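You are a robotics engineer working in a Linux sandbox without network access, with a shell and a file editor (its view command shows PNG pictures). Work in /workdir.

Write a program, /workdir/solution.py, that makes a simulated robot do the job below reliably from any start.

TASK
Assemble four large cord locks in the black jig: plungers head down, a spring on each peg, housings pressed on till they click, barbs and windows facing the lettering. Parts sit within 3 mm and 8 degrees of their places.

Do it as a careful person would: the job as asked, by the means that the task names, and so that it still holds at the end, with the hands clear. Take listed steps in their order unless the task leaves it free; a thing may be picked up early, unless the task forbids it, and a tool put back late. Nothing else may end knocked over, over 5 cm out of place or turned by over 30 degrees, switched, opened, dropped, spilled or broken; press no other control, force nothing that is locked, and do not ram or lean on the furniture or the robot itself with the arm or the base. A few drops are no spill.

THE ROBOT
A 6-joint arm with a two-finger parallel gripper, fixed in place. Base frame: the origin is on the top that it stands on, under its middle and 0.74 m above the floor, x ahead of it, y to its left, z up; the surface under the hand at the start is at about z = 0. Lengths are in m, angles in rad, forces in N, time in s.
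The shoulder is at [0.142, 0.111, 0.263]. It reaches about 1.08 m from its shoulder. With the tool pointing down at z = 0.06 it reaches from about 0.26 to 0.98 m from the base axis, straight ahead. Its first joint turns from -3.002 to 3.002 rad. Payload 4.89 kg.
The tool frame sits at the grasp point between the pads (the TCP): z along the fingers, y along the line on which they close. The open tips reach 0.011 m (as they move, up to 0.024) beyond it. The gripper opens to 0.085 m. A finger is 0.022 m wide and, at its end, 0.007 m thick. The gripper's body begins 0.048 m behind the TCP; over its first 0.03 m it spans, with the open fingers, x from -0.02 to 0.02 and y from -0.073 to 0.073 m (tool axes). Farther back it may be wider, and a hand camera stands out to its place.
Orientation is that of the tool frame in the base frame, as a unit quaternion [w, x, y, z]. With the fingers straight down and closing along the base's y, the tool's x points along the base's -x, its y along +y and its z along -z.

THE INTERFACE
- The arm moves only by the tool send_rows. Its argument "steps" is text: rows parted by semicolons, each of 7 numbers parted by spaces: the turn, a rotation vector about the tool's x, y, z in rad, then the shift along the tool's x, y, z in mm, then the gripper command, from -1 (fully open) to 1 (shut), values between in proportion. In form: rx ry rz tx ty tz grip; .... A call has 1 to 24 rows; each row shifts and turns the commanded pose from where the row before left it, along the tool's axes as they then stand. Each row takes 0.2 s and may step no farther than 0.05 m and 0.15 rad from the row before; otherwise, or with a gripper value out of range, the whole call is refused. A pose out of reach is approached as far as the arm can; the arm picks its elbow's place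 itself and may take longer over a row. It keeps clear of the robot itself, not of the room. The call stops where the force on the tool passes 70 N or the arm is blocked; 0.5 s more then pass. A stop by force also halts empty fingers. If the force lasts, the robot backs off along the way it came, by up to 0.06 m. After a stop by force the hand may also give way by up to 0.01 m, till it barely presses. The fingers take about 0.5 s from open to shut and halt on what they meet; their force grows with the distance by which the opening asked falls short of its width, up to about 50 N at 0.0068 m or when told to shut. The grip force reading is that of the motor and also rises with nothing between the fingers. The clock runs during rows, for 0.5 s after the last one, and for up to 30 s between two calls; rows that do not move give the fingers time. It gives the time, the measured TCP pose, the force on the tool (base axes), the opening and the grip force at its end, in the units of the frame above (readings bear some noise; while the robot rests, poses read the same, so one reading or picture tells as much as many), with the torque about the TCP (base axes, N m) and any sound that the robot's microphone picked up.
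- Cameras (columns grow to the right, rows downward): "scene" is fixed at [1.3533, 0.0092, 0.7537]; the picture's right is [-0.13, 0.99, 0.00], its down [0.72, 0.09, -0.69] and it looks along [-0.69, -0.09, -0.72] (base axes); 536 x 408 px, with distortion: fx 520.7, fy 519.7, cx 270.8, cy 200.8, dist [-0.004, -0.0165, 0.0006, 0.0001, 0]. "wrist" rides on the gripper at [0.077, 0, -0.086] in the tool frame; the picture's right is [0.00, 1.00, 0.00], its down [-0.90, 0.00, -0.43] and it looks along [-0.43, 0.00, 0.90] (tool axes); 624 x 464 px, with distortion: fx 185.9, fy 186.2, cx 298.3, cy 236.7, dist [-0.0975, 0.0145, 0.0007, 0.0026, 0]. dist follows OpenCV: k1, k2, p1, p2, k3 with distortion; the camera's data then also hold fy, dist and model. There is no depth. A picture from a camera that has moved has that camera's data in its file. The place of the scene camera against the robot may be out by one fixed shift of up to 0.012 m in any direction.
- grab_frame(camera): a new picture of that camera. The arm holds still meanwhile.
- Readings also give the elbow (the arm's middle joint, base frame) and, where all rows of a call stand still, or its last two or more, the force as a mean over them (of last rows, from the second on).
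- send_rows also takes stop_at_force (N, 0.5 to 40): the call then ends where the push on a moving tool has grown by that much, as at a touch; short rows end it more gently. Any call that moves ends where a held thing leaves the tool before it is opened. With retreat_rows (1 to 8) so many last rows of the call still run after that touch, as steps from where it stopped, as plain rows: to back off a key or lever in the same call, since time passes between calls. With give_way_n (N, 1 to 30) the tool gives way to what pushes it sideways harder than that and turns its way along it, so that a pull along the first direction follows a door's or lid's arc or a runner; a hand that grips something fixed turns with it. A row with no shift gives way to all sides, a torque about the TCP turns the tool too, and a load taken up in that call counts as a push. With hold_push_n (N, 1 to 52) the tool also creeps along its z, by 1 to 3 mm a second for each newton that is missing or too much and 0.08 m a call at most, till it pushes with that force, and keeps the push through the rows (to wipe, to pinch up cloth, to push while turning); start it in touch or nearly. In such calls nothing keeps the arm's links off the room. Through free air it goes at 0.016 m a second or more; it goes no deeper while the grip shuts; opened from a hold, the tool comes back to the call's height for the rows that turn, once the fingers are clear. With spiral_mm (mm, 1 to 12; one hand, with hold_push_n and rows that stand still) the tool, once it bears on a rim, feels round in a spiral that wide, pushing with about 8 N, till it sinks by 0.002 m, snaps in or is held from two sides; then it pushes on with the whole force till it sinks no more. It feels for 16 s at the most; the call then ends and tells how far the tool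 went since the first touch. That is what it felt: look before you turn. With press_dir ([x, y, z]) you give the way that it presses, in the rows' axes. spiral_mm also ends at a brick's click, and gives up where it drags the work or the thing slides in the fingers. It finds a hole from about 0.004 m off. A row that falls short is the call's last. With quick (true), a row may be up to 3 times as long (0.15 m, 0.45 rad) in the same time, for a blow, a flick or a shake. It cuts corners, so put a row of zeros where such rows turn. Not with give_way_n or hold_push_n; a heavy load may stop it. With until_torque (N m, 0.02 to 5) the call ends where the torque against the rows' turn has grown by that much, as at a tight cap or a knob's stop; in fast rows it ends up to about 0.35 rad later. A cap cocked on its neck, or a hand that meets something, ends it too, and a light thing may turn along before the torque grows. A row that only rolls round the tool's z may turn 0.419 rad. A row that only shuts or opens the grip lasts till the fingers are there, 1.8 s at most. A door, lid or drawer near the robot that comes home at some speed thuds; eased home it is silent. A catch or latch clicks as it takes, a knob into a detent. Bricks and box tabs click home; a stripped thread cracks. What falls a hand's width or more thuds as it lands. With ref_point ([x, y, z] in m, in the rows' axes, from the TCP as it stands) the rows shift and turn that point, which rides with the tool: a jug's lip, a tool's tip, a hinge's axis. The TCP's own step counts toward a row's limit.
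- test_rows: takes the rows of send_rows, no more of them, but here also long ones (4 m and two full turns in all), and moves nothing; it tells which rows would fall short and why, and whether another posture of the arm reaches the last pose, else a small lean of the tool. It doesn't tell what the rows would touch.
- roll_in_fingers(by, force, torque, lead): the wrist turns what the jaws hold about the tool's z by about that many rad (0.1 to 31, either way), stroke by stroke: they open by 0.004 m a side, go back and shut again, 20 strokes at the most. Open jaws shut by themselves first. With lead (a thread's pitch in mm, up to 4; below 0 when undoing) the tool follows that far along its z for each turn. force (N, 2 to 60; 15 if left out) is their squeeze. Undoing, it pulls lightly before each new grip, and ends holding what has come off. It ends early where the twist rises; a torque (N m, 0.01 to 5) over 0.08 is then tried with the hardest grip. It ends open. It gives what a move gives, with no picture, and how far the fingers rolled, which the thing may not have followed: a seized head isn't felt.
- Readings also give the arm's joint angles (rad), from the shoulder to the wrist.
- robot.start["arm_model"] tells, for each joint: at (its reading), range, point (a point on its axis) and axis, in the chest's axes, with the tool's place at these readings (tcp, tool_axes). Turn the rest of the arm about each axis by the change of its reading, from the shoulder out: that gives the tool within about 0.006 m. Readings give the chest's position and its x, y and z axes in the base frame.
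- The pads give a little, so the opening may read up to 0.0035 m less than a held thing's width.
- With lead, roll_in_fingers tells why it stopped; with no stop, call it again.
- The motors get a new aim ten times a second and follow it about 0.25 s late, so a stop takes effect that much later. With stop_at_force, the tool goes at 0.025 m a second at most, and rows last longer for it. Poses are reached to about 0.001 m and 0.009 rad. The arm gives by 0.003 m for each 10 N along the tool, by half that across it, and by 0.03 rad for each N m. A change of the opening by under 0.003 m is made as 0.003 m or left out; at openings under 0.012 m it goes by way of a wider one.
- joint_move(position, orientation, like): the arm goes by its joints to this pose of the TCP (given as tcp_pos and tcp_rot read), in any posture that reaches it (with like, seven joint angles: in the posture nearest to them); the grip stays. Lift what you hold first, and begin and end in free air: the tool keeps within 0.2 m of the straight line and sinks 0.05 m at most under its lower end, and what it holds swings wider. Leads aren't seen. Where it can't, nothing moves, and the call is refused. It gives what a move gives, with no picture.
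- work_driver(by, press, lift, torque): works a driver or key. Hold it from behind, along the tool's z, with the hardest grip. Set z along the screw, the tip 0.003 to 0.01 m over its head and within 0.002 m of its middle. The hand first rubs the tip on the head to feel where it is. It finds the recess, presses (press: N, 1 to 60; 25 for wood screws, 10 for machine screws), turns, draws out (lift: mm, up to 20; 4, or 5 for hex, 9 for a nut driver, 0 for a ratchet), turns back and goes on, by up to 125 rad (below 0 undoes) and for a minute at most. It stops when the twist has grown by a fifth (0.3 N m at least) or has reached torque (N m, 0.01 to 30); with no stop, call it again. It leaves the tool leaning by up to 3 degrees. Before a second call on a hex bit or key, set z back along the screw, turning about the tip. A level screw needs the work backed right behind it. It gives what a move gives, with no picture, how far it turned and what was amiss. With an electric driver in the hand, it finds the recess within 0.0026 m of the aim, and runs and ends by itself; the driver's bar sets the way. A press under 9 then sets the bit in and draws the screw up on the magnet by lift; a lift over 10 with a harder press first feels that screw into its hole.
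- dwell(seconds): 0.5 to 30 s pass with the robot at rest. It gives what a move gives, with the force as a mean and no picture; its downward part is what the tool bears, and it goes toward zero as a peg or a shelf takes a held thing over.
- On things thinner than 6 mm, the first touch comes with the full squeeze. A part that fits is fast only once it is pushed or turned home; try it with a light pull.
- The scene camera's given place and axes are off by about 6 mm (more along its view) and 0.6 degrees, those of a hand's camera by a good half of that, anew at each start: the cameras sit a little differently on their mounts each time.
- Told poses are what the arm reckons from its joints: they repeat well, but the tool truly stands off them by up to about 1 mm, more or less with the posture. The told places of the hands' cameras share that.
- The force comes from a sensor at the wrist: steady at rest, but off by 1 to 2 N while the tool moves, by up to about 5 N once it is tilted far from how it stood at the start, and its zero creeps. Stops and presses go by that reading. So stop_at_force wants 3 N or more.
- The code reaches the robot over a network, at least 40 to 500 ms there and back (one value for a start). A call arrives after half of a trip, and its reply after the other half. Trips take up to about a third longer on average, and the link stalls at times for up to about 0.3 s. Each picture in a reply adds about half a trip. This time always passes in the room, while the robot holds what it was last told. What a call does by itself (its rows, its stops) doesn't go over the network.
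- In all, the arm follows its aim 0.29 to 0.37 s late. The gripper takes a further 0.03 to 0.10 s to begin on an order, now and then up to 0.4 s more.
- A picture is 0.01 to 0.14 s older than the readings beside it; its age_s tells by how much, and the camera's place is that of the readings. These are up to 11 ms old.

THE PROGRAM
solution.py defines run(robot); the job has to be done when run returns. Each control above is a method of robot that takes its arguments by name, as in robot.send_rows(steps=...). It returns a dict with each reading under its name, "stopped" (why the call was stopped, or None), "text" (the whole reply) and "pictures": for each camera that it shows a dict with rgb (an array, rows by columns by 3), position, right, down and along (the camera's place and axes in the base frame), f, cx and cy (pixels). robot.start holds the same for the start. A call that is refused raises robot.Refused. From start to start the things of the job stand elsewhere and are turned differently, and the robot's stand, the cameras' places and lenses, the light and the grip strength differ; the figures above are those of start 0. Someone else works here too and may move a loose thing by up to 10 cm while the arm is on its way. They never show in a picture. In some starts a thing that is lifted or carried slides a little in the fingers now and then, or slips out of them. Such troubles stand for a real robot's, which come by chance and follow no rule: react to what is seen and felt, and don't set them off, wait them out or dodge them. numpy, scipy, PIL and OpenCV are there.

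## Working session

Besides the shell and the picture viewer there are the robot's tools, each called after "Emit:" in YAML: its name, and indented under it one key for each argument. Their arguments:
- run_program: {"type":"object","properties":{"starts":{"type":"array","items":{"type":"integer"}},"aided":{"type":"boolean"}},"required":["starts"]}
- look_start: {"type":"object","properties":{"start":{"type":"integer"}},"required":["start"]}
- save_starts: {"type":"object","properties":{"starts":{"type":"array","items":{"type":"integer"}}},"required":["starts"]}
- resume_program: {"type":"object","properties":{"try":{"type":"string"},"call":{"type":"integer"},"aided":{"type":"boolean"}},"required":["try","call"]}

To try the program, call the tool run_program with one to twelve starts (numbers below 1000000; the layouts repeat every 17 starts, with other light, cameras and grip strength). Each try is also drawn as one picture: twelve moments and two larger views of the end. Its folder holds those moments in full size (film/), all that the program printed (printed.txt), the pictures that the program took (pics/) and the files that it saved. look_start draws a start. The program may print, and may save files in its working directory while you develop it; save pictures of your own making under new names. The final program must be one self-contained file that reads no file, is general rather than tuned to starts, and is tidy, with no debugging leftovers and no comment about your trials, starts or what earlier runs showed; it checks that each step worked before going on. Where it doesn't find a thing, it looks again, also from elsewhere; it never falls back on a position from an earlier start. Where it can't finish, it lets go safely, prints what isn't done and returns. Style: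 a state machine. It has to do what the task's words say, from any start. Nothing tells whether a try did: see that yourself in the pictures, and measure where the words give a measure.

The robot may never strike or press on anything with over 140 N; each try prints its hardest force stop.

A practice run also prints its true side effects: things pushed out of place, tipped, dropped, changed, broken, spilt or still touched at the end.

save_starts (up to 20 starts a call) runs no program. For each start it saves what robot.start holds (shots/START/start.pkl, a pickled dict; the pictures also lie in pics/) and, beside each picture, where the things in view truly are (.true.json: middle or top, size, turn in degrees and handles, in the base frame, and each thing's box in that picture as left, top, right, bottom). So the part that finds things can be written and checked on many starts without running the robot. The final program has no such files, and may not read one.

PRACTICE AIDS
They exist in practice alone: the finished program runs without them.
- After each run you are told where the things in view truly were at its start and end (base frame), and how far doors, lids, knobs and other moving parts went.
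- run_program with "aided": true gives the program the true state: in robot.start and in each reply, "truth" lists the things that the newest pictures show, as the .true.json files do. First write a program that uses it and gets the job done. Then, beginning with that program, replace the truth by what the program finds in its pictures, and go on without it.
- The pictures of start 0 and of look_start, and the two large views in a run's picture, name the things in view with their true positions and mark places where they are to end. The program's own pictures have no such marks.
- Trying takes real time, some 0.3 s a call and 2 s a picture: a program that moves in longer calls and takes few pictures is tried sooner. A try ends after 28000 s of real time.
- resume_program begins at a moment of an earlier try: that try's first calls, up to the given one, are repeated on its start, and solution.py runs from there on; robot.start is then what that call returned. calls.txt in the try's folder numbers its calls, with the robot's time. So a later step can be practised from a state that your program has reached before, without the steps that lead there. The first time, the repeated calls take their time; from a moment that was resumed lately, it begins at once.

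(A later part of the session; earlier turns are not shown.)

```bash
cd /workdir; cat src/j_job.py dev/rec.py dev/log.py dev/lib.py
```

```text
# ---------------------------------------------------------------- the job

class State(Enum):
    FIND_JIG = auto()
    CALIBRATE = auto()
    SURVEY = auto()
    CHOOSE = auto()
    CLEAR = auto()
    INSPECT = auto()
    STAND_UP = auto()
    FIT = auto()
    CHECK = auto()
    PRESS = auto()
    RECOVER = auto()
    FINISH = auto()


class Job:
    """The state machine. Each state has a method of its name that does its step and gives the next state."""
    MOST_STEPS, MOST_SETBACKS, MOST_VAIN_SURVEYS = 320, 30, 4

    def __init__(self, robot):
        self.worker = Worker(robot)
        self.arm, self.bench = self.worker.arm, self.worker.bench
        self.troubles = (Setback, robot.Refused)
        self.calibrated = False
        self.lock = self.part = self.plan = None
        self.visits = []
        self.setbacks = self.vain_surveys = 0

    def run(self):
        state = State.FIND_JIG
        for _ in range(self.MOST_STEPS):
            if state is State.FINISH:
                break
            try:
                state = getattr(self, state.name.lower())()
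            except self.troubles as trouble:
                print(f"{state.name.lower()}: {trouble}")
                self.setbacks += 1
                state = State.RECOVER if self.setbacks <= self.MOST_SETBACKS else State.FINISH
        self.finish()

    def find_jig(self):
        """Looks for the jig with both cameras, and again with the arm swung to either side."""
        arm = self.arm
        station = raised(arm.aim, max(0.0, 0.31 - arm.aim[2, 3]))
        for swing in np.array([0, 20, -20]) * DEG:
            for camera in ("scene", "wrist"):
                arm.move(turn(EZ * swing) @ station)
                if any(self.worker.spot_jig(guess) for _, guess in jig_candidates(View(arm.picture(camera)))):
                    return State.CALIBRATE
        print("The jig was not found.")
        return State.FINISH

    def calibrate(self):
        """Maps the table, and measures the jig together with the camera's place on the hand."""
        worker, jig = self.worker, self.bench.jig
        views = worker.overview(wide=False)
        worker.map_obstacles(views)
        close = worker.jig_views()
        worker.calibrate_on(views + close, (10, 8, 6, 4, 3, 2, 1.5))
        for _ in range(2):
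            worker.map_table(views)
            worker.calibrate_on(views + close, (3, 2, 1.5, 1, 1))
        worker.note_fixtures(views)
        jig.pose = jig.pose @ shift(slot_offset(jig, close))
        if lettering_contrast(jig, close) < 0:
            jig.pose = jig.pose @ turn(EZ * np.pi)
        self.calibrated = True
        return State.CHOOSE

    def survey(self):
        """Maps the table anew, with close views of doubtful locks. After vain surveys it looks harder."""
        worker = self.worker
        views = worker.overview(wide=self.vain_surveys % 2 == 1)
        views += worker.lock_views([lock for lock in self.bench.locks if lock.doubtful or self.vain_surveys > 1])
        if self.vain_surveys > 2:
            worker.fixtures = 0.0
        worker.map_table(views, thorough=self.vain_surveys > 0)
        return State.CHOOSE

    def promise(self, part):
        return part.merit - 0.15 * sum(apart(part.place, place) < 0.015 for place in self.visits)

    def choose(self):
        """Doubts are settled first. Then come all plungers, then all springs, then all housings."""
        bench = self.bench
        locks = [lock for lock in bench.locks if not lock.clicked and not lock.given_up]
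        if not locks:
            return State.FINISH
        lock = self.lock = min(locks, key=lambda lock: (not lock.doubtful, bool(lock.lacking), len(lock.parts)))
        parts = sorted((part for part in bench.loose if not part.passed_over), key=self.promise, reverse=True)
        in_the_way = [part for part in parts if self.promise(part) > 0.1 and bench.lies_on(lock, part)]
        if in_the_way:
            self.part, lock.doubtful = in_the_way[0], True
            return State.CLEAR
        if lock.doubtful:
            return State.CHECK
        if not lock.lacking:
            return State.PRESS
        shape = lock.lacking[0]
        wanted = ([part for part in parts if part.shape is shape]
                  + [part for part in parts if SPRING not in (shape, part.shape) and part.merit < SURE])
        if wanted:
            self.part = wanted[0]
            return State.INSPECT
        self.vain_surveys += 1
        if self.vain_surveys <= self.MOST_VAIN_SURVEYS:
            return State.SURVEY
        print(f"No further {shape.name} was found that could be taken.")
        lock.given_up = True
        return State.CHOOSE

    def look_at_part(self):
        """Looks closely at the chosen part. What stays unclear there is passed over till the next survey."""
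        expected = self.part
        self.visits.append(expected.place)
        self.part = self.worker.inspect(expected)
        if self.part is None and expected.merit > SURE:
            raise Setback(f"the {expected.shape.name} is not where it was seen")
        for part in self.bench.loose:
            if part.merit < SURE and apart(part.place, expected.place) < 0.022:
                part.passed_over = True
        return self.part

    def clear(self):
        """Takes a part that is in the way to a free spot."""
        part = self.look_at_part()
        plan = part and self.bench.plan_move(part)
        if plan:
            self.worker.move_part(part, *plan)
            for other in self.bench.loose:
                other.passed_over = False
        elif part:
            part.passed_over = True
        return State.CHOOSE

    def inspect(self):
        """Looks closely at the chosen part, and plans how to handle it."""
        bench, part = self.bench, self.look_at_part()
        if part is None or part.shape is not self.lock.lacking[0]:
            return State.CHOOSE
        self.plan = bench.plan_fitting(part, bench.seat(self.lock, part.shape))
        if self.plan:
            return State.FIT
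        self.plan = bench.plan_move(part)
        if self.plan:
            return State.STAND_UP
        part.passed_over = True
        neighbours = [other for other in bench.loose
                      if apart(other.place, part.place) < 0.06 and not other.passed_over and not bench.on_pin(other)]
        self.part = min(neighbours, key=lambda other: apart(other.place, part.place), default=None)
        return State.CLEAR if self.part else State.CHOOSE

    def stand_up(self):
        self.worker.move_part(self.part, *self.plan)
        return State.INSPECT

    def fit(self):
        """Puts the part on the lock. Once it has been over its seat it may be there, whatever goes wrong."""
        (grasp, target), lock = self.plan, self.lock
        self.worker.pick(self.part, grasp)
        snaps = self.arm.snaps
        try:
            self.worker.seat(target)
        finally:
            if apart((self.arm.pose @ grasp.held)[:3, 3], target[:3, 3]) < 0.03:
                lock.parts.append(Thing(self.part.shape, target))
                lock.doubtful = True
                lock.clicked = self.part.shape is HOUSING and self.arm.snaps > snaps
        return State.CHOOSE

    def check(self):
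        """Makes sure that the top part of the lock sits in its place, the right way round."""
        lock = self.lock
        if lock.parts and not self.worker.sits_well(lock.parts[-1], self.bench.seat(lock, lock.parts[-1].shape)):
            raise Setback(f"the {lock.parts.pop().shape.name} does not sit as it should")
        lock.doubtful, self.vain_surveys = False, 0
        return State.CHOOSE

    def press(self):
        """Presses the housing home. One that fails to click twice is taken off and put on again."""
        lock = self.lock
        lock.clicked = self.worker.press(lock.parts[-1])
        if not lock.clicked:
            lock.doubtful = True
            lock.vain_presses += 1
            if lock.vain_presses % 2 == 0:
                lock.parts.pop()
            raise Setback("the housing does not click")
        return State.CHOOSE

    def recover(self):
        self.worker.free_hand()
        return State.SURVEY if self.calibrated else State.FIND_JIG

    def finish(self):
        for step in (self.worker.free_hand, self.worker.let_go):
            try:
                step()
            except self.troubles as trouble:
                print(f"finish: {trouble}")
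        for number, lock in enumerate(self.bench.locks, 1):
            if not lock.clicked:
                print(f"Not done: lock {number} lacks {', '.join(shape.name for shape in lock.lacking) or 'the click'}.")


def run(robot):
    Job(robot).run()


# ---- development recorder
import pickle, time
np.set_printoptions(precision=2,suppress=True,linewidth=170)
def show(p): return '[%s | %s]'%(' '.join('%.1f'%v for v in p[:3,3]/MM),' '.join('%.1f'%v for v in Rotation.from_matrix(p[:3,:3]).as_euler('ZYX',degrees=True)))
MAXCALLS=1400
class Rec:
    def __init__(s,robot):
        s.r=robot; s.start=robot.start; s.Refused=robot.Refused; s.shots=[]; s.tag=''; s.last=robot.start; s.truth=robot.start.get('truth'); s.calls=0; s.known=[]; s.ready=False
    def send_rows(s,**k):
        if s.calls>MAXCALLS: raise RuntimeError('call cap')
        s.last=s.r.send_rows(**k); s.calls+=1; return s.last
    def grab_frame(s,**k):
        r=s.r.grab_frame(**k); s.truth=r.get('truth'); s.calls+=1
        s.shots.append(dict(name=s.tag,pic=r['pictures'][k['camera']],truth=s.truth,call=s.calls,read={a:b for a,b in s.last.items() if a not in('truth','pictures','text')}))
        for t in s.truth or []:
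            if not any(n==t['name'] and np.linalg.norm(np.subtract(c,t['centre']))<.004 for n,c in s.known):
                if s.ready and not s.tag.startswith('hand') and (t['centre'][2]<.026 or 'lock' not in t['name']): say('NEW',t['name'],t['centre'],t.get('yaw'),t.get('tilt'))
                s.known.append((t['name'],t['centre']))
        return r
    def __getattr__(s,n): return getattr(s.r,n)
    def save(s,**extra): pickle.dump(dict(shots=s.shots,**extra),open('data.pkl','wb'))
def _wrap(cls,name,before=None,after=None):
    f=getattr(cls,name)
    def g(self,*a,**k):
        if before: before(self,*a,**k)
        r=f(self,*a,**k)
        if after: after(self,r,*a,**k)
        return r
    setattr(cls,name,g)
G={}
def say(*a): print('%4d %4.0f'%(G['R'].calls,G['R'].last['t']),*a,file=G['log'],flush=True)
def near(kind,p):
    T=[t for t in G['R'].truth or [] if t['name']=='large lock '+kind]
    if not T: return 'no truth'
    t=min(T,key=lambda t:np.linalg.norm(p-t['centre'])); return 'true %s y%d t%d d%s'%(np.round(np.array(t['centre'])*1000).astype(int),t['yaw'],t['tilt'],np.round((t['centre']-p)/MM,1))
def mid(shape,pose): return carry(pose,[0,0,.0016 if shape is PLUNGER else 0])
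for n in [s.name.lower() for s in State]:
    _wrap(Job,n,before=lambda j,n=n:(setattr(G['R'],'tag','%s%d'%(n,G['R'].calls)),say('==',n,j.lock and j.bench.locks.index(j.lock),j.part and j.part.shape.name) if n not in('choose','inspect','check') else 0))
_wrap(Job,'calibrate',after=lambda j,r:say('jig',show(j.bench.jig.pose),'mount',show(j.worker.mount.offset),[(p.shape.name[0],round(float(p.merit),2)) for p in j.bench.loose]))
_wrap(Job,'calibrate',after=lambda j,r:setattr(G['R'],'ready',True))
_wrap(Job,'survey',after=lambda j,r:say([(p.shape.name[0],round(float(p.merit),2),*np.round(p.place[:2]/MM).astype(int).tolist()) for p in j.bench.loose]))
_wrap(Scout,'inspect',after=lambda w,p,_:say('insp',p.shape.name,show(p.pose),'%.2f'%p.merit,'lead %.1f'%G.get('lead',0),'gr %.0f'%(p.ground/MM),near(p.shape.name,mid(p.shape,p.pose))) if p else say('insp NONE for',_.shape.name,show(_.pose),'%.2f'%_.merit))
_rm=read_marks
def read_marks(*a): G['lead']=_rm(*a); return G['lead']
_fp=fit_pose
def fit_pose(*a,**k): G['fit']=_fp(*a,**k); return G['fit']
def _gr(w,p,g):
    t=g.tool(p.pose); say('pick w%.1f o%.1f'%(g.width/MM,g.opening/MM),'tilt %.0f'%(slant(-t[:3,2])/DEG),'camz %.2f'%t[2,0],'held',show(g.held),'under %.1f'%(underside(t,g.width)/MM))
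def _inhand(w,tag):
    if not G['R'].truth: return
    p,g=w.load; G['R'].tag='hand_'+tag; v=w.snap(); G['R'].shots[-1].update(held=g.held.copy(),kind=p.shape.name); pose=w.arm.pose@g.held
    say('  ',tag,'w %.1f'%(w.arm.width/MM),show(pose),near(p.shape.name,mid(p.shape,pose)))
_wrap(Worker,'pick',before=_gr,after=lambda w,r,p,g:_inhand(w,'lifted'))
_wrap(Worker,'carry_to',after=lambda w,r,t:_inhand(w,'carried'))
_wrap(Worker,'still_there',after=lambda w,r,p:say('   there',r,'%.2f'%G['fit'].agreement,(G['fit'].place-p.place)/MM))
_wrap(Arm,'feel',after=lambda a,r,goal,*x,**k:say('   feel left %.1f'%(r/MM),'under %.1f'%(underside(a.pose,max(a.opening,round(a.width,3)))/MM),'xy',gap(goal,a.pose)[:2]/MM,'F',a.force,a.reading.get('heard') or '') if r else 0)
_wrap(Arm,'push',after=lambda a,r,f:say('   push',f,'under %.1f'%(underside(a.pose,0)/MM),a.force,a.reading.get('heard')))
_wrap(Arm,'follow',after=lambda a,r,*x,**k:say('   STOP',a.reading['stopped'],[l for l in a.reading['text'].split('\n') if 'reach' in l],'w %.1f'%(a.width/MM),a.reading.get('heard')) if not r and ('stop_at_force' not in k or 'force on the tool chang' not in str(a.reading['stopped'])) else (say('   heard',a.reading['heard']) if a.reading.get('heard') else 0))
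_wrap(Worker,'sits_well',after=lambda w,r,p,seat:say('seated',p.shape.name,r,show(inverse(seat)@p.pose),'%.2f'%G['fit'].agreement,'lead %.1f'%G['lead'],near(p.shape.name,mid(p.shape,p.pose))))
_print=print
def print(*a,**k):
    if 'file' not in k: say('!!',*a)
    _print(*a,**k)
def run(robot):
    R=G['R']=Rec(robot); G['log']=open('log.txt','w'); job=Job(R); job.MOST_SETBACKS=SETBACKS; t=time.process_time()
    try: job.run()
    finally:
        b=job.bench; print('clicked',sum(l.clicked for l in b.locks),'setbacks',job.setbacks,'cpu %d'%(time.process_time()-t))
        print('calls',R.calls,'pics',len(R.shots),'t %d'%R.last['t']); R.save(mount=job.worker.mount.offset,jig=b.jig and b.jig.pose,area=job.worker.area,walls=[(w.pose,w.half) for w in b.walls],start={k:v for k,v in robot.start.items() if k!='pictures'})
SETBACKS=8
import glob,pickle,json,sys,time
for f in sorted(glob.glob('/workdir/src/*.py')): exec(compile(open(f).read(),f,'exec'))
def loadpic(f):
    d=json.load(open(f[:-4]+'.json')); d={k:(np.array(v) if isinstance(v,list) else v) for k,v in d.items()}
    d['rgb']=cv2.imread(f)[:,:,::-1].copy(); return d
def tile(ims,cols,out='/tmp/m.png'):
    ims=[np.clip(i,0,255).astype(np.uint8) for i in ims]; ims=[i if i.ndim==3 else np.dstack([i]*3) for i in ims]
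    h=max(i.shape[0] for i in ims);w=max(i.shape[1] for i in ims)
    ims=[cv2.copyMakeBorder(i,0,h-i.shape[0],0,w-i.shape[1],0) for i in ims]
    while len(ims)%cols: ims.append(ims[0]*0)
    cv2.imwrite(out,np.vstack([np.hstack(ims[i:i+cols]) for i in range(0,len(ims),cols)])[:,:,::-1])
np.set_printoptions(precision=2,suppress=True,linewidth=160)
def he0():
    m=Mount(); x=np.load('/workdir/dev/he0.npy'); m.correct(np.r_[x[3:],x[:3]]); return m
def pv(f,m,op=0.085): return View(pickle.load(open(f,'rb'))['pictures']['wrist'],m,op)
def overlay(view,items,size=300,pad=8,boxes=(),center=None,gamma=1):
    E=[find_edges(view,s,p,0.0015,boxes) for s,p in items]
    uv=np.vstack([view.project(e.points) for e in E]) if center is None else view.project(center)
    if len(uv)==0: return np.zeros((size,size,3),np.uint8)
    lo=np.clip(uv.min(0)-pad,0,None);hi=np.minimum(uv.max(0)+pad,view.rgb.shape[1::-1]);sc=size/max((hi-lo).max(),1)
    M=np.array([[sc,0,-lo[0]*sc],[0,sc,-lo[1]*sc]])
    im=cv2.warpAffine((255*(view.rgb/255)**gamma).astype(np.uint8),M,tuple(np.maximum(((hi-lo)*sc).astype(int),1).tolist()),flags=cv2.INTER_CUBIC)
    for e in E:
        for p,q,w in zip(view.project(e.points),view.project(e.points+e.offset[:,None]*e.outward),e.weight):
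            a=tuple(((p-lo)*sc).round().astype(int).tolist());b=tuple(((q-lo)*sc).round().astype(int).tolist())
            if w>.2: cv2.line(im,a,b,(255,0,255),1)
            cv2.circle(im,a,1,(0,255,0) if w>.2 else (255,0,0),-1)
    return im
def show(p): return '[%s | %s]'%(' '.join('%.2f'%v for v in p[:3,3]/MM),' '.join('%.1f'%v for v in Rotation.from_matrix(p[:3,:3]).as_euler('ZYX',degrees=True)))
STARTS=(0,1,3,6,9,11,13,14,15)
def dataset(s):
    d=pickle.load(open(f'/workdir/runs/008_start{s}/data.pkl','rb')); m=Mount()
    return d,m,{x['name']:View(x['pic'],m,0.085) for x in d['shots']}
def shots(run):
    return {x['name']:x for x in pickle.load(open(glob.glob(f'/workdir/runs/{run}*/data.pkl')[0],'rb'))}
def crop(x,c=(298,290),r=70,sc=4):
    im=x['pic']['rgb'] if isinstance(x,dict) else x
    im=np.asarray(im)[max(c[1]-r,0):c[1]+r,max(c[0]-r,0):c[0]+r]
    return cv2.resize(im,None,fx=sc,fy=sc,interpolation=cv2.INTER_CUBIC)
def drawbox(im,view,box,sc=1,col=(0,255,0),off=(0,0)):
    import itertools
    C=np.array(list(itertools.product((-1,1),repeat=3)))
    for a in C:
        for b in C:
            if np.abs(a-b).sum()==2 and tuple(a)<tuple(b):
                uv=view.project(carry(box.pose,np.linspace(a,b,12)*box.half)); uv=uv[uv[:,0]>-900]
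                if len(uv)>1: cv2.polylines(im,[(((uv-off)+.5)*sc).astype(np.int32)],False,col,1)
def truthparts(d):
    out=[]
    for t in d['truth']:
        if t['name']=='large lock plunger' and t['tilt']==0: out.append((PLUNGER,on_table(*t['centre'][:2],t['yaw']*DEG,.01075)))
        if t['name']=='large lock housing' and t['tilt']==90 and t['centre'][2]<.0075: out.append((HOUSING,on_table(*t['centre'][:2],t['yaw']*DEG,.007)@turn(EX*np.pi/2)))
    return out
def calibrated(s):
    import os
    d,m,V=dataset(s); f=f'/workdir/dev/cal{s}.pkl'
    if os.path.exists(f): m.offset,jig=pickle.load(open(f,'rb')); return d,m,V,jig
    cv=[V[k] for k in ('c0','c1','c2','c3','c4','c5')]
    plan=Plan(d['jig'],(-.17,-.08),(.17,.08),2*MM)
    sc,p=find_block(JIG,plan,cv[:3],heading(d['jig'])+np.arange(-8,9,2)*DEG)
    things=[[JIG,p,spread_of(10,.2,.05,5)]]
    calibrate(m,things,cv+[V['s1'],V['s2']],(8,6,4,3,2,1.5,1.5,1,1))
    things+=[[sh,p,spread_of(3,.2,1,5)] for sh,p in truthparts(d)]
    calibrate(m,things,list(V.values()),(3,2,1.5,1,1,1))
    pickle.dump((m.offset,things[0][1]),open(f,'wb')); return d,m,V,things[0][1]
def load(run):
    d=pickle.load(open(glob.glob(f'/workdir/runs/{run}/data.pkl')[0],'rb')); m=Mount(); m.offset=d['mount']
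    if glob.glob(f'/workdir/runs/{run}/cal.pkl'): m.offset,d['jig']=pickle.load(open(f'/workdir/runs/{run}/cal.pkl','rb'))
    for x in d['shots']: x['view']=View(x['pic'],m,x['read']['gripper_width'])
    d['m']=m; T={}
    for x in d['shots']:
        if x['name'] in('high','over','jig'):
            for t in x['truth'] or []: T[(t['name'],tuple(t['centre']))]=t
    d['truth']=list(T.values()); return d
def vs(d,*names): return [x['view'] for x in d['shots'] if x['name'] in names]
class FakeRobot:
    def __init__(s,d): s.start=d['start']
def scout(d):
    sc=Scout(FakeRobot(d)); sc.mount=d['m']; sc.area=d['area']; sc.bench.jig=Thing(JIG,d['jig'])
    sc.bench.walls=[Box(p,-h,h) for p,h in d['walls']]; return sc
def judge(th,truth):
    T=[t for t in truth if t['name'] in('large lock plunger','large lock housing')]
    t=min(T,key=lambda t:np.linalg.norm(th.place-t['centre'])); c=carry(th.pose,[0,0,.0016 if th.shape is PLUNGER else 0])
    tilt=np.degrees(np.arccos(np.clip(th.pose[2,2],-1,1)))
    ok=th.shape.name in t['name'] and np.linalg.norm(c-t['centre'])<.0025 and min(abs(tilt-t['tilt']),abs(180-tilt-t['tilt']) if th.shape is HOUSING else 99)<7
    return ok,'%s %.2f(%.2f) d%s tilt %.0f/%d %s'%(th.shape.name[0].upper(),th.merit,th.agreement,np.round((c-t['centre'])/MM,1),tilt,t['tilt'],t['name'][11]),np.linalg.norm(c-t['centre'])
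def vcrop(v,c,r=.03,size=200,gain=1):
    uv=v.project(np.array([c,c+v.pose[:3,0]*r])); k=np.linalg.norm(uv[1]-uv[0]); sc=size/2/k
    M=np.array([[sc,0,size/2-uv[0,0]*sc],[0,sc,size/2-uv[0,1]*sc]]); return cv2.warpAffine(v.rgb*gain,M,(size,size),flags=cv2.INTER_CUBIC)
def groups(d):
    g={}
    for x in d['shots']: g.setdefault(x['name'],[]).append(x)
    return g
def springs_of(d):
    T={}
    for x in d['shots']:
        if x['name']=='after':
            for t in x['truth']:
                if t['name']=='large lock spring': T[tuple(np.round(t['centre'],2))]=t
    return list(T.values())
```

```bash
cd /workdir; cat src/c_view.py src/e_fit.py
```

```text
# ---------------------------------------------------------------- pictures

class Mount:
    """How the hand camera truly sits against its told place, in its own axes."""

    def __init__(self):
        self.offset = np.eye(4)

    def correct(self, step):
        self.offset = self.offset @ frame(turn(step[3:])[:3, :3], step[:3])


class View:
    """One picture with its camera, and the hand if that stands in the picture."""

    def __init__(self, picture, mount=None, opening=None):
        u, _, vt = np.linalg.svd(np.stack([picture["right"], picture["down"], picture["along"]], 1))
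        self.told = frame(u @ vt, picture["position"])
        self.mount = mount or Mount()
        self.focal = np.array([picture["f"], picture.get("fy", picture["f"])])
        self.centre = np.array([picture["cx"], picture["cy"]])
        self.dist = np.asarray(picture.get("dist", np.zeros(5)), float)
        self.rgb = np.asarray(picture["rgb"], np.float32)
        self.table = table_colour(self.rgb[:len(self.rgb) * 2 // 3:3, ::3])
        self.tool = self.told @ inverse(CAMERA_IN_TOOL)
        self.hand = [] if opening is None else hand_boxes(self.tool, opening, margin=1 * MM)
        self._channels = {}

    def channel(self, name):
        """A mix of the colours that is high on one kind of thing and low on the table, in light or shade."""
        if name not in self._channels:
            red, green, blue = np.moveaxis(self.rgb / self.table.astype(np.float32), -1, 0)
            ratio = self.table[2] / self.table[0]
            self._channels[name] = {
                "white": lambda: (blue - red) * ratio / (1 - ratio),
                "black": lambda: 1 + (ratio * blue - red) / (1 - ratio),
                "red": lambda: red - green,
                "wood": lambda: 2 * (green - blue),
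                "light": lambda: self.rgb.mean(-1) / self.table[0],
                "foreign": lambda: np.hypot((blue - red) / 0.3, (green - 0.6 * red - 0.4 * blue) / 0.06) / (red + 0.1),
            }[name]().astype(np.float32)
        return self._channels[name]

    def hidden(self, points, boxes=()):
        covered = np.zeros(points.shape[:-1], bool)
        for box in (*self.hand, *boxes):
            covered |= box.hides(self.eye, points)
        return covered

    def silhouette(self, boxes):
        """1 in the pixels that the boxes take."""
        rows, columns = self.rgb.shape[:2]
        ends = self.eye + self.rays(np.indices((columns // 3, rows // 3)).T * 3 + 1.0)
        covered = np.any([np.zeros(len(ends), bool)] + [box.hides(self.eye, ends) for box in boxes], 0)
        return cv2.resize(covered.reshape(rows // 3, -1).astype(np.float32), (columns, rows))

    @cached_property
    def unobstructed(self):
        return np.pad(1 - self.silhouette(self.hand)[3:-3, 3:-3], 3)

    def mark_specks(self, grey_boxes):
        """Makes the channel "speck": white parts, which have to be whiter in front of grey things."""
        grey = cv2.dilate(self.silhouette(grey_boxes), np.ones((3, 3), np.uint8))
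        self._channels["speck"] = ramp(without_sheen(self.channel("white")) - 0.45 * grey, 0.05, 0.4)

    def mark_steel(self, known_boxes):
        """Makes the channel "steel": thin grey things on any ground; nan where known things stand."""
        scale = self.focal[0] / self.eye[2]
        white = cv2.GaussianBlur(self.channel("white"), (0, 0), max(0.6, 0.55 * MM * scale))
        steel = ramp(cv2.morphologyEx(white, cv2.MORPH_TOPHAT, disc(5 * MM * scale)), 0.07, 0.25)
        steel = cv2.morphologyEx(steel, cv2.MORPH_CLOSE, disc(1.4 * MM * scale))
        self._channels["steel"] = np.where(self.silhouette(known_boxes) > 0.1, np.float32("nan"), steel)

    def look_up(self, channel, points, boxes=()):
        """A channel's values where these points appear; nan for those out of sight or seen at too flat an angle."""
        uv = self.project(points)
        seen = (sample(self.unobstructed, uv) > 0.9) & (unit(points - self.eye)[..., 2] < -0.5)
        flat = points.reshape(-1, 3)
        low, high = np.array([(column.min(), column.max()) for column in flat.T]).T
        for box in boxes:
            if box.distance((low + high) / 2) < np.linalg.norm(high - low) / 2 + 0.05:
                seen[seen] = ~box.hides(self.eye, points[seen])
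        return np.where(seen, sample(self.channel(channel), uv), np.nan)

    @property
    def pose(self):
        return self.told @ self.mount.offset

    @property
    def eye(self):
        return self.pose[:3, 3]

    def project(self, points):
        """Pixel coordinates of points; those behind the camera land far outside the picture."""
        pose = self.pose
        q = (points - pose[:3, 3]) @ pose[:3, :3]
        depth = np.maximum(q[..., 2], 1e-4)
        x, y = q[..., 0] / depth, q[..., 1] / depth
        r = x * x + y * y
        k1, k2, p1, p2, k3 = self.dist
        gain = 1 + r * (k1 + r * (k2 + r * k3))
        uv = np.stack([x * gain + 2 * p1 * x * y + p2 * (r + 2 * x * x),
                       y * gain + p1 * (r + 2 * y * y) + 2 * p2 * x * y], -1) * self.focal + self.centre
        corner = np.hypot(*self.rgb.shape[:2]) / 2 / self.focal[0]
        uv[r > 2.0 * corner ** 2] = -1000.0
        return uv

    def rays(self, pixels):
        matrix = np.array([[self.focal[0], 0, self.centre[0]], [0, self.focal[1], self.centre[1]], [0, 0, 1]])
        flat = cv2.undistortPointsIter(np.asarray(pixels, float).reshape(-1, 1, 2), matrix, self.dist,
                                       None, None, (cv2.TERM_CRITERIA_COUNT, 40, 0))[:, 0]
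        return unit(np.c_[flat, np.ones(len(flat))] @ self.pose[:3, :3].T)

    def framed(self, uv, margin=3):
        rows, columns = self.rgb.shape[:2]
        return ((uv[..., 0] >= margin) & (uv[..., 0] < columns - margin)
                & (uv[..., 1] >= margin) & (uv[..., 1] < rows - margin))


def sample(image, uv):
    """Bilinear values of an image at pixel coordinates of any shape."""
    flat = uv.reshape(-1, 2).astype(np.float32)
    count = len(flat)
    flat = np.pad(flat, ((0, -count % 1024 + 1024 * (count == 0)), (0, 0))).reshape(-1, 1024, 2)
    values = cv2.remap(image, flat, None, cv2.INTER_LINEAR, borderMode=cv2.BORDER_REPLICATE)
    return values.reshape(-1, *image.shape[2:])[:count].reshape(uv.shape[:-1] + image.shape[2:])


class Plan:
    """A regular grid of points on a level plane."""

    def __init__(self, pose, low, high, pitch):
        self.pose, self.low, self.pitch = pose, np.asarray(low, float), pitch
        x, y = np.meshgrid(np.arange(low[0], high[0], pitch), np.arange(low[1], high[1], pitch))
        self.shape = x.shape
        self.points = carry(pose, np.stack([x, y, 0 * x], -1))

    def at(self, height):
        return self.points + EZ * height

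    def cells(self, points):
        """Column and row of points."""
        return (carry(inverse(self.pose), points)[..., :2] - self.low) / self.pitch

    def grown(self, mask, margin):
        return cv2.dilate(mask.astype(np.uint8), disc(margin / self.pitch)) > 0

    def footprint(self, points, margin):
        """The cells under the convex hull of the points, and within a margin of it."""
        mask = np.zeros(self.shape, np.uint8)
        cv2.fillConvexPoly(mask, cv2.convexHull(np.rint(self.cells(points)).astype(np.int32)), 1)
        return self.grown(mask, margin)

    def bar_mean(self, image, yaw, length, width, along=0.0, across=0.0):
        """For each cell, the mean of the image over a rectangle laid there."""
        reach = int(np.hypot(length / 2 + abs(along), width / 2 + abs(across)) / self.pitch) + 2
        x, y = np.meshgrid(*[np.arange(-reach, reach + 1) * self.pitch] * 2)
        angle = yaw - heading(self.pose)
        a = x * np.cos(angle) + y * np.sin(angle) - along
        b = y * np.cos(angle) - x * np.sin(angle) - across
        kernel = (np.clip((length / 2 - np.abs(a)) / self.pitch + 0.5, 0, 1)
                  * np.clip((width / 2 - np.abs(b)) / self.pitch + 0.5, 0, 1))
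        return cv2.filter2D(image.astype(np.float32), -1, (kernel / kernel.sum()).astype(np.float32),
                            borderType=cv2.BORDER_CONSTANT)


def disc(radius):
    return cv2.getStructuringElement(cv2.MORPH_ELLIPSE, (2 * round(radius) + 1,) * 2)


def ramp(value, low, high):
    return np.clip((value - low) / (high - low), 0, 1)


def without_sheen(white):
    """Takes the broad gleam of the table's varnish out of the white channel."""
    small = np.clip(white[::4, ::4] * 100 + 100, 70, 130).astype(np.uint8)
    sheen = cv2.resize(cv2.medianBlur(small, 25).astype(np.float32), white.shape[::-1])
    return white - (sheen - 100) / 100


def table_colour(colours):
    """The median of those colours that could be the wooden top."""
    colours = colours.reshape(-1, 3)
    red, green, blue = colours.T
    wooden = (red > 1.15 * green) & (red < 1.9 * green) & (green > 1.1 * blue) & (red > 30)
    return np.median(colours[wooden] if wooden.sum() > 50 else colours, axis=0)


def jig_candidates(view):
    """Poses of black bars of the jig's size that have bare table around them, the likeliest first."""
    plan = Plan(np.eye(4), (-0.2, -1.0), (1.2, 1.0), 4 * MM)
    uv = view.project(plan.at(0.012))
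    seen = view.framed(uv)
    colours = sample(cv2.GaussianBlur(view.rgb, (0, 0), 0.7), uv)
    table = table_colour(colours[seen])
    red, _, blue = np.moveaxis(colours / table, -1, 0)
    black = ramp(red, 0.7, 0.45) * ramp(blue / (red + 0.02), 1.0, 1.25) * seen
    wood = ramp(blue / (red + 0.02), 1.35, 1.15) * ramp(red, 0.3, 0.5) * seen
    yaws = np.arange(0, 180, 4) * DEG
    scores = []
    for yaw in yaws:
        sides = [plan.bar_mean(wood, yaw, 0.2, 0.014, across=side) for side in (-0.042, 0.042)]
        ends = [plan.bar_mean(wood, yaw, 0.02, 0.05, along=end) for end in (-0.14, 0.14)]
        scores.append(plan.bar_mean(black, yaw, 0.21, 0.032) * np.sqrt(np.maximum(sides[0] * sides[1], 0))
                      * (0.5 + 0.25 * (ends[0] + ends[1])))
    best, which = np.max(scores, 0), np.argmax(scores, 0)
    peaks = np.argwhere((best == ndimage.maximum_filter(best, 31)) & (best > 0.15))
    peaks = sorted(map(tuple, peaks), key=lambda cell: -best[cell])[:3]
    return [(best[cell], on_table(*plan.points[cell][:2], yaws[which[cell]])) for cell in peaks]


# ---------------------------------------------------------------- fitting shapes to pictures

@dataclass
class Edges:
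    """Outline points of a shape in one view, with how far outward the picture has each edge."""
    points: np.ndarray
    outward: np.ndarray
    offset: np.ndarray
    pixel: np.ndarray
    weight: np.ndarray


def find_edges(view, shape, pose, reach, boxes=()):
    """Searches across the shape's outline, so far to either side, for the step in the picture."""
    points, outward = shape.outline(carry(inverse(pose), view.eye))
    points, outward = carry(pose, points), outward @ pose[:3, :3].T
    uv = view.project(points)
    keep = view.framed(uv, 5) & ~view.hidden(points + 0.5 * MM * outward, boxes)
    points, outward, uv = points[keep], outward[keep], uv[keep]
    if not keep.any():
        return Edges(points, outward, *np.zeros((3, 0)))
    sight = unit(points - view.eye)
    along = unit(view.project(points + 0.2 * MM * np.cross(sight, outward)) - uv)
    stride = view.project(points + 0.2 * MM * outward) - uv
    stride -= (stride * along).sum(1, keepdims=True) * along
    pixel = 0.2 * MM / np.linalg.norm(stride, axis=1)
    span = np.maximum(reach / pixel, 1.5)
    count = int(2 * min(span.max(), 30)) + 7
    steps = np.arange(-count, count + 1) * 0.5
    line = uv[:, None] + steps[:, None] * unit(stride)[:, None]
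    profile = sum(sample(view.channel(shape.channel), line + side * along[:, None]) for side in (-0.8, 0, 0.8)) / 3
    drop = -ndimage.gaussian_filter1d(profile, 1.6, axis=1, order=1, mode="nearest") * 6
    peak = (drop >= np.roll(drop, 1, 1)) & (drop >= np.roll(drop, -1, 1)) & (np.abs(steps) <= span[:, None] + 0.5)
    peak[:, [0, -1]] = False
    merit = np.where(peak, np.sqrt(np.maximum(drop, 0)) * np.exp(-0.5 * (steps / span[:, None]) ** 2), 0)
    best, rows = np.clip(merit.argmax(1), 1, 2 * count - 1), np.arange(len(points))
    left, top, right = (drop[rows, best + k] for k in (-1, 0, 1))
    place = steps[best] + 0.5 * np.clip(0.5 * (right - left) / np.maximum(2 * top - left - right, 1e-6), -1, 1)
    weight = ramp(top, 0.5 * shape.contrast, 2 * shape.contrast) * (merit.max(1) > 0)
    return Edges(points, outward, place * pixel, pixel, weight)


def edge_equations(edges, pivot, slack):
    """Weighted rows of a least-squares problem for a nudge about the pivot."""
    noise = np.hypot(0.5 * edges.pixel, 0.15 * MM)
    weight = np.sqrt(edges.weight / (1 + (edges.offset / np.maximum(slack, 1.2 * noise)) ** 2) ** 1.5) / noise
    rows = np.c_[edges.outward, np.cross(edges.points - pivot, edges.outward)]
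    return rows * weight[:, None], edges.offset * weight


def agreement(found):
    """The share of outline points that have an edge where the shape puts them."""
    hits = np.concatenate([np.minimum(2 * e.weight, 1) * np.exp(-0.5 * (e.offset / np.hypot(0.7 * e.pixel, 0.3 * MM)) ** 2)
                           for e in found])
    return float(hits.sum() / (len(hits) + 3))


def fit_pose(shape, pose, views, spread, reaches=(3, 2, 1.5, 1, 1, 1), boxes=(), anchor=None, axes=np.eye(3)):
    """Moves a shape onto its edges. It may stray from the anchor by about the spread: three shifts, three turns."""
    anchor = pose if anchor is None else anchor
    prior = np.kron(np.eye(2), axes.T) / np.asarray(spread)[:, None]
    for reach in np.array(reaches) * MM:
        found = [find_edges(view, shape, pose, reach, boxes) for view in views]
        rows, values = zip(*(edge_equations(edges, pose[:3, 3], reach / 2.5) for edges in found))
        step = np.linalg.lstsq(np.vstack([*rows, 3 * prior]), np.concatenate([*values, 3 * prior @ gap(pose, anchor)]),
                               rcond=None)[0]
        pose = nudge(pose, step)
    return Thing(shape, pose, agreement([find_edges(view, shape, pose, 1.5 * MM, boxes) for view in views]))


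def mark_contrasts(mark, pose, views, boxes):
    """The mark's contrast in each view that shows its place."""
    contrasts = []
    for view in views:
        if mark.shows_from(unit(carry(inverse(pose), view.eye))):
            bright, dark = (view.look_up("light", carry(pose, points), boxes) for points in (mark.bright, mark.dark))
            contrasts.append(np.log(bright + 0.05).mean() - np.log(dark + 0.05).mean())
    return [contrast for contrast in contrasts if np.isfinite(contrast)]


def read_marks(part, views, boxes):
    """Flips a part's pose the way that its marks tell. Gives the lead of that way over the next best."""
    votes = []
    for flip in part.shape.flips:
        votes.append(sum(np.clip((contrast - mark.threshold) / mark.scale, -1, 2) for mark in part.shape.marks
                         for contrast in mark_contrasts(mark, part.pose @ flip, views, boxes)))
    part.pose = part.pose @ part.shape.flips[int(np.argmax(votes))]
    return np.diff(np.sort(votes))[-1]


def spread_of(sideways, upward, leaning, turning):
    return np.array([sideways * MM, sideways * MM, upward * MM, leaning * DEG, leaning * DEG, turning * DEG])


def calibrate(mount, things, views, reaches):
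    """Fits the camera's place on the hand together with the poses of things, given as [shape, pose, spread]."""
    anchors = [pose for _, pose, _ in things]
    size = 6 * len(things) + 6
    for reach in np.array(reaches) * MM:
        stiffness = 1 / np.r_[[4 * MM] * 3, [0.4 * DEG] * 3]
        matrix = [np.c_[np.zeros((6, size - 6)), np.diag(stiffness)]]
        values = [stiffness * gap(mount.offset, np.eye(4))]
        for index, (shape, pose, spread) in enumerate(things):
            matrix.append(np.zeros((6, size)))
            matrix[-1][:, 6 * index:6 * index + 6] = np.diag(3 / spread)
            values.append(3 / spread * gap(pose, anchors[index]))
            for view in views:
                edges = find_edges(view, shape, pose, reach)
                rows, offsets = edge_equations(edges, pose[:3, 3], reach / 2.5)
                matrix.append(np.zeros((len(rows), size)))
                matrix[-1][:, 6 * index:6 * index + 6] = rows
                matrix[-1][:, -6:] = -edge_equations(edges, view.eye, reach / 2.5)[0] @ np.kron(np.eye(2), view.pose[:3, :3])
                values.append(offsets)
        step = np.linalg.lstsq(np.vstack(matrix), np.concatenate(values), rcond=None)[0]
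        for index, thing in enumerate(things):
            thing[1] = nudge(thing[1], step[6 * index:6 * index + 6])
        mount.correct(step[-6:])
```

```bash
cd /workdir; cat src/d_shapes.py
```

```text
# ---------------------------------------------------------------- shapes of the things

def lattice(low, high, pitch):
    """Points that fill a box evenly, its faces included."""
    axes = [np.linspace(a, b, int(np.ceil((b - a) / pitch - 1e-6)) + 1) for a, b in zip(low, high)]
    return np.stack(np.meshgrid(*axes, indexing="ij"), -1)


def thinned(points, count):
    return points[np.random.default_rng(0).permutation(len(points))[:count]]


@dataclass
class Grip:
    """Two opposite places for the pads, in the part's own axes, and how deep and near to a pad's edge they may lie."""
    axis: np.ndarray
    width: float
    point: np.ndarray
    depths: np.ndarray
    margin: float
    cost: float = 0.0


def grip(axis, width, point, depths, margin, cost=0.0):
    return Grip(axis, width * MM, np.array(point) * MM, np.array(depths) * MM, margin * MM, cost)


@dataclass
class Mark:
    """A feature that tells a part's sides apart: it makes the bright points lighter than the dark ones."""
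    bright: np.ndarray
    dark: np.ndarray
    shows_from: Callable
    threshold: float
    scale: float


class Shape:
    """A solid known by points on its sharp edges, each with the normals of the two faces that meet there."""
    channel = "white"
    contrast = 0.12

    def __init__(self):
        self.rim = np.zeros((0, 3, 3))

    def add_edge(self, start, end, first, second, spacing):
        count = max(1, round(np.linalg.norm(end - start) / spacing))
        points = start + (np.arange(count) + 0.5)[:, None] / count * (end - start)
        normals = np.broadcast_to([first, second], (count, 2, 3))
        self.rim = np.concatenate([self.rim, np.concatenate([points[:, None], normals], 1)])

    def add_prism(self, corners, low, high, axis, spacing, caps=(True, True)):
        """The edges of a polygon drawn out along an axis; seen against the axis, the solid lies to its left."""
        ahead = np.roll(corners, -1, 0)
        normals = unit(np.cross(ahead - corners, axis))
        for a, b, normal, before in zip(corners, ahead, normals, np.roll(normals, 1, 0)):
            for wanted, level, sign in zip(caps, (low, high), (-1, 1)):
                if wanted:
                    self.add_edge(a + level * axis, b + level * axis, normal, sign * axis, spacing)
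            self.add_edge(a + low * axis, a + high * axis, normal, before, spacing)

    def solid(self, points):
        return np.zeros(points.shape[:-1], bool)

    def outline(self, eye):
        """The edge points where the surface turns away from the eye, and the outward direction across the view."""
        points, first, second = self.rim.transpose(1, 0, 2)
        sight = unit(points - eye)
        a, b = (first * sight).sum(1), (second * sight).sum(1)
        turning = a * b < 0
        points, sight = points[turning], sight[turning]
        outward = unit(np.abs(b[turning, None]) * first[turning] + np.abs(a[turning, None]) * second[turning])
        steps = np.arange(1.0, 30.0, 1.5)[:, None, None] * MM
        visible = ~self.solid(points + 0.4 * MM * outward - steps * sight).any(0)
        return points[visible], outward[visible]


class Part(Shape):
    """A part of a lock. Its origin is its middle, x runs along it, z points up as it is assembled.

    Marks tell its flips apart, while its twins are poses that make no difference. Looks are sets of directions
    to see it from. It is lowered from entry above its seat, at the offsets of search, till it stops within seat_play.
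    """
    marks = ()
    twins = seat_turns = [np.eye(4)]

    def sample_volume(self):
        """Points on its surface (skin), well inside it (core) and just outside it (shell)."""
        grid = lattice(-self.half - 5 * MM, self.half + 5 * MM, 0.5 * MM)
        inside = self.solid(grid)
        depth, height = ndimage.distance_transform_edt(inside) / 2, ndimage.distance_transform_edt(~inside) / 2
        self.spans = [(-self.half, self.half)]
        self.skin = thinned(grid[inside & (depth < 0.6)], 900)
        self.core = thinned(grid[depth >= 1.4], 48)
        self.shell = thinned(grid[(height > 2) & (height < 4)], 64)

    def upright(self):
        return [shift(0, 0, self.half[2])]

    def flat(self):
        return [shift(0, 0, self.half[1]) @ turn(EX * side * np.pi / 2) for side in (1, -1)]

    def resting_height(self, axes):
        return -(self.skin @ axes[2]).min()

    def covers(self, eye, points):
        """Which lines of sight through these points meet the part."""
        reach = np.linalg.norm(self.half)
        sight = unit(points - eye)
        nearest = points - (points * sight).sum(-1, keepdims=True) * sight
        return self.solid(nearest + np.arange(-reach, reach, 1.5 * MM)[:, None, None] * sight).any(0)


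class Plunger(Part):
    """The head is on -z, the barb on -y."""
    name = "plunger"
    half = np.array([15.8, 3.1, 10.75]) * MM
    HALF_PROFILE = [(0, -10.75), (7.5, -10.5), (13.8, -9.75), (15.3, -8.55), (15.8, -5.75), (15.8, 6.25), (14.6, 9.05),
                    (11.8, 10.75), (4.0, 10.75), (2.9, 9.45), (2.9, 2.55), (1.45, 2.55), (0.75, 13.85)]
    grips = [grip(EY, 6.5, (0, 0, 6.75), [3.5], 2.5),
             *(grip(EY, 6.5, (x, 0, 6.75), [3.5], 3, cost=0.4) for x in (-9, 9)),
             *(grip(EX, 31.6, (0, 0, z), [2, 3, 4.5], 1.75, cost=0.6) for z in (2, 4.5)),
             *(grip(EZ, 21.5, (x, 0, 0.1), [2, 3, 4.5], 2, cost=0.9) for x in (-8, 8))]
    flips = [np.eye(4), turn(EZ * np.pi)]
    looks = [[(0, -42), (0, 0), (0, 42)], [(25, 0), (0, 0)], [(-25, 0), (12, 0)]]
    seat_height, entry, seat_play, seat_force = 26.75 * MM, 10 * MM, 3 * MM, 12
    search = [(0, 0), (1.2, 0), (-1.2, 0), (0, 0.9), (0, -0.9), (2.6, 0), (-2.6, 0), (0, 1.8), (0, -1.8)]

    def __init__(self):
        super().__init__()
        right = np.array(self.HALF_PROFILE)
        profile = np.r_[right, right[:0:-1] * (-1, 1)]
        angles = -np.arange(12) * np.pi / 6
        holes = [(x, 3.75) + 4.05 * np.c_[np.cos(angles), np.sin(angles)] for x in (-9, 9)]
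        for loop in (profile, *holes):
            self.add_prism(np.insert(loop, 1, 0, 1) * MM, -3.0 * MM, 3.0 * MM, -EY, 1.3 * MM)
        x, _, z = self.rim[:, 0].T
        self.rim = self.rim[(np.abs(x) > 2 * MM) | (z < 0)]
        self.face = np.zeros((300, 340), np.uint8)
        cv2.fillPoly(self.face, [np.round((loop + (17, 15)) * 10).astype(np.int32) for loop in (profile, *holes)], 1)
        self.sample_volume()
        barb = lattice((-0.7, -4.1, 0), (0.7, -3.7, 0), 0.35).reshape(-1, 3) * MM
        self.marks = [Mark(barb, np.r_[barb - EX * 2.9 * MM, barb + EX * 2.9 * MM],
                           lambda to_eye: abs(to_eye[1]) < 0.07, threshold=0.15, scale=0.4)]

    def solid(self, points):
        column = np.clip(points[..., 0] / MM * 10 + 170, 0, 339).astype(int)
        row = np.clip(points[..., 2] / MM * 10 + 150, 0, 299).astype(int)
        peg = (np.abs(points[..., 0]) < 2 * MM) & (points[..., 2] > 2.55 * MM)
        return (self.face[row, column] > 0) & (np.abs(points[..., 1]) < np.where(peg, 1.0 * MM, 3.0 * MM))


class Housing(Part):
    """A pebble with its mouth on -z and its window on -y."""
    name = "housing"
    half = np.array([21.4, 7.1, 13.85]) * MM
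    SQUARENESS = (2.55, 4.5)
    HOLES, HOLE_RADIUS = (-9 * MM, 9 * MM), 4.55 * MM
    grips = [grip(EY, 13.7, (0, 0, 0), [6, 4], 4), grip(EX, 43.2, (0, 0, 0), [3, 3.5, 4.5, 6], 2.9),
             grip(EZ, 27.8, (0, 0, 0), [3, 4.5, 6], 2.9, cost=0.3)]
    flips = [np.eye(4), turn(EZ * np.pi), turn(EX * np.pi), turn(EY * np.pi)]
    looks = [[(0, -42), (0, 0), (0, 42)], [(0, 52), (0, -52)]]
    seat_height, entry, seat_play, seat_force = 38 * MM, 27 * MM, 5 * MM, 4
    search = [(0, 0), (2.5, 0), (-2.5, 0), (0, 1.3), (0, -1.3), (5, 0), (-5, 0)]

    def __init__(self):
        super().__init__()
        for angle in np.arange(16) * np.pi / 8:
            radial = np.array([np.cos(angle), 0, np.sin(angle)])
            for x in self.HOLES:
                for side in (1, -1):
                    point = self.on_face(*(EX * x + self.HOLE_RADIUS * radial)[::2], side)
                    self.rim = np.concatenate([self.rim, [[point, side * EY, -radial]]])
        self.sample_volume()
        z = np.linspace(-7.5, -4, 8) * MM
        window = Mark(np.r_[self.on_face(-3 * MM, z, -1), self.on_face(3 * MM, z, -1)], self.on_face(0.0, z, -1),
                      lambda to_eye: to_eye[1] < -0.45 and abs(to_eye[0]) < 0.5, threshold=0.25, scale=0.3)
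        mouth = Mark(self.on_rim(5.2, -5.2), self.on_rim(1, -1), lambda to_eye: to_eye[2] < -0.88, threshold=0.2, scale=0.4)
        lips = [Mark(self.on_rim(4.4 * side), self.on_rim(6 * side, 2.3 * side),
                     lambda to_eye, side=side: -0.88 < to_eye[2] < -0.4 and side * to_eye[1] > 0, threshold=0.12, scale=0.2)
                for side in (1, -1)]
        self.marks = [window, mouth, *lips]

    def on_rim(self, *levels):
        """Points along the side with the mouth, so many millimetres off the middle plane."""
        p, q = self.SQUARENESS
        x, y = np.array(list(product([-11, -9, -7, -5, -3, 3, 5, 7, 9, 11], levels))).T * MM
        z = ((1 - np.abs(y / self.half[1]) ** q) ** (p / q) - np.abs(x / self.half[0]) ** p) ** (1 / p)
        return np.c_[x, y, -z * self.half[2]]

    def on_face(self, x, z, side):
        p, q = self.SQUARENESS
        radius = (np.abs(x / self.half[0]) ** p + np.abs(z / self.half[2]) ** p) ** (1 / p)
        return np.stack(np.broadcast_arrays(x, side * self.half[1] * (1 - radius ** q) ** (1 / q), z), -1)

    def solid(self, points):
        p, q = self.SQUARENESS
        x, y, z = np.moveaxis(np.abs(points / self.half).astype(np.float32), -1, 0)
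        bored = np.hypot(np.abs(points[..., 0]) - self.HOLES[1], points[..., 2]) < self.HOLE_RADIUS
        return ((x ** p + z ** p) ** (q / p) + y ** q < 1) & ~bored

    def support(self, directions):
        """The points of the pebble that lie farthest in these directions."""
        p, q = (n / (n - 1) for n in self.SQUARENESS)
        x, y, z = np.moveaxis(np.abs(directions * self.half) + 1e-12, -1, 0)
        flat = (x ** p + z ** p) ** (1 / p)
        whole = (flat ** q + y ** q) ** (1 / q)
        scale = (flat / whole) ** (q - 1)
        point = np.stack([scale * (x / flat) ** (p - 1), (y / whole) ** (q - 1), scale * (z / flat) ** (p - 1)], -1)
        return point * self.half * np.sign(directions)

    def outline(self, eye):
        across = unit(np.cross(eye, np.eye(3)[np.argmin(np.abs(eye))]))
        angles = np.arange(192)[:, None] * np.pi / 96
        outward = np.cos(angles) * across + np.sin(angles) * unit(np.cross(eye, across))
        for _ in range(3):
            points = self.support(outward)
            sight = unit(points - eye)
            outward = unit(outward - (outward * sight).sum(1, keepdims=True) * sight)
        run = np.cumsum(np.linalg.norm(points - np.roll(points, 1, 0), axis=1))
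        even = np.unique(np.searchsorted(run, np.linspace(0, run[-1], 72, endpoint=False)))
        rim, face, wall = self.rim.transpose(1, 0, 2)
        sight = unit(rim - eye)
        a, b = (face * sight).sum(1), (wall * sight).sum(1)
        near = (a < -0.35) & (b > 0.05)
        into_hole = unit(b[near, None] * face[near] - a[near, None] * wall[near])
        return np.r_[points[even], rim[near]], np.r_[outward[even], into_hole]


class Spring(Part):
    name = "spring"
    half = np.array([2.2, 2.2, 9.0]) * MM
    grips = [grip(EY, 4.3, (0, 0, 5), [4, 2, 1.2], 1.1), grip(EY, 4.3, (0, 0, 7), [2, 1.2, 0.6], 0.6, cost=0.3),
             grip(EZ, 18, (0, 0, 0), [1.5, 1.2], 1, cost=1.5)]
    twins = [turn(EZ * yaw * DEG) for yaw in (0, 90, 45, 135)] + [turn(EY * np.pi)]
    seat_turns = [turn(EZ * yaw * DEG) for yaw in (0, 180, 90, 270)]
    looks = [[(0, -27), (0, 0), (0, 27)], [(27, 0), (-27, 0)]]
    seat_height, entry, seat_play, seat_force = 38.5 * MM, 15 * MM, 5 * MM, 4
    search = [(0, 0), (1.3, 0), (-1.3, 0), (0, 1.2), (0, -1.2), (2.6, 0), (-2.6, 0),
              (1.3, 1.2), (1.3, -1.2), (-1.3, 1.2), (-1.3, -1.2), (3.9, 0), (-3.9, 0)]

    def __init__(self):
        super().__init__()
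        angles = np.arange(20) * np.pi / 10
        self.add_prism(np.c_[np.cos(angles), np.sin(angles), 0 * angles] * self.half[0], -self.half[2], self.half[2], EZ, 1 * MM)
        self.sample_volume()

    def flat(self):
        return [shift(0, 0, self.half[0]) @ turn(EY * side * np.pi / 2) for side in (1, -1)]

    def solid(self, points):
        return (np.hypot(points[..., 0], points[..., 1]) < self.half[0]) & (np.abs(points[..., 2]) < self.half[2])


class Block(Shape):
    """A long box on the table, origin under its middle.

    Extras are smaller boxes (low and high corner) on it, posts are such boxes too thin to hide anything,
    and ledges are other heights at which a part can rest there.
    """

    def __init__(self, name, channel, tone, size, extras=(), posts=(), ledges=()):
        super().__init__()
        self.name, self.channel, self.tone, self.contrast = name, channel, tone, (tone[1] - tone[0]) / 2
        self.size = np.array(size) * MM
        self.floors = np.array([size[2], *ledges]) * MM
        corners = np.array([(1, 1, 0), (-1, 1, 0), (-1, -1, 0), (1, -1, 0)]) * self.size / 2
        self.add_prism(corners, 0.0, self.size[2], EZ, 2.5 * MM, caps=(False, True))
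        self.spans = [(corners[2], corners[0] + EZ * self.size[2]), *np.array(extras) * MM]
        grids = [lattice(low, high, 2 * MM) for low, high in [*self.spans, *np.array(posts) * MM]]
        self.skin = np.concatenate([face.reshape(-1, 3) for grid in grids
                                    for face in (grid[:, :, -1], grid[[0, -1]], grid[:, [0, -1]])])


class WoodenRack(Block):
    """Its shaded sides look like the table, so the outline is that of its top."""

    def __init__(self, name, size, extras=()):
        super().__init__(name, "wood", (0.1, 0.35), size, extras)
        self.rim = self.rim[self.rim[:, 2, 2] > 0.5]

    def outline(self, eye):
        points, side, _ = self.rim.transpose(1, 0, 2)
        outward = unit(np.cross(points - eye, np.cross(side, EZ)))
        return points, outward * np.sign((outward * side).sum(1, keepdims=True))


@dataclass(eq=False)
class Thing:
    shape: Shape
    pose: np.ndarray
    agreement: float = 0.0
    merit: float = 0.0
    ground: float = 0.0
    passed_over: bool = False

    @property
    def place(self):
        return self.pose[:3, 3]

    @property
    def upright(self):
        return bool(slant(self.pose[:3, 2]) < 6 * DEG)

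    def levelled(self):
        """The nearest pose in which a plunger or housing stands or lies on its ground."""
        rest = min(self.shape.upright() + self.shape.flat(), key=lambda rest: np.linalg.norm(rest[2, :3] - self.pose[2, :3]))
        return on_table(*self.place[:2], heading(self.pose), self.ground) @ rest

    def points(self):
        return carry(self.pose, self.shape.skin)

    def boxes(self):
        return [Box(self.pose, low, high) for low, high in self.shape.spans]


LIKELY, SURE = 0.55, 0.7
SLOTS = np.array([-78, -26, 26, 78]) * MM
SLOT_LENGTH = 33 * MM
PINS = np.array([-57, -19, 19, 57]) * MM

PLUNGER, SPRING, HOUSING = Plunger(), Spring(), Housing()
JIG = Block("jig", "black", (0.6, 0.9), (211.6, 38.4, 22), [((-128, -12, 0), (128, 12, 5))], ledges=[16, 30])
SPRING_RACK = Block("spring rack", "red", (0.2, 0.6), (150, 30, 14),
                    posts=[((x - 1, -1, 14), (x + 1, 1, 24)) for x in PINS / MM])
PLUNGER_RACK = WoodenRack("plunger rack", (184, 30, 14))
HOUSING_RACK = WoodenRack("housing rack", (210, 30, 10), [((x - 15, -3, 10), (x + 15, 3, 21)) for x in SLOTS / MM])
ORDER = (PLUNGER, SPRING, HOUSING)


@dataclass(eq=False)
class Lock:
    """What has been put together in one slot of the jig. It is doubtful till its top part has been checked."""
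    slot: float
    parts: list = field(default_factory=list)
    doubtful: bool = False
    clicked: bool = False
    given_up: bool = False
    vain_presses: int = 0

    @property
    def lacking(self):
        return ORDER[len(self.parts):]
```

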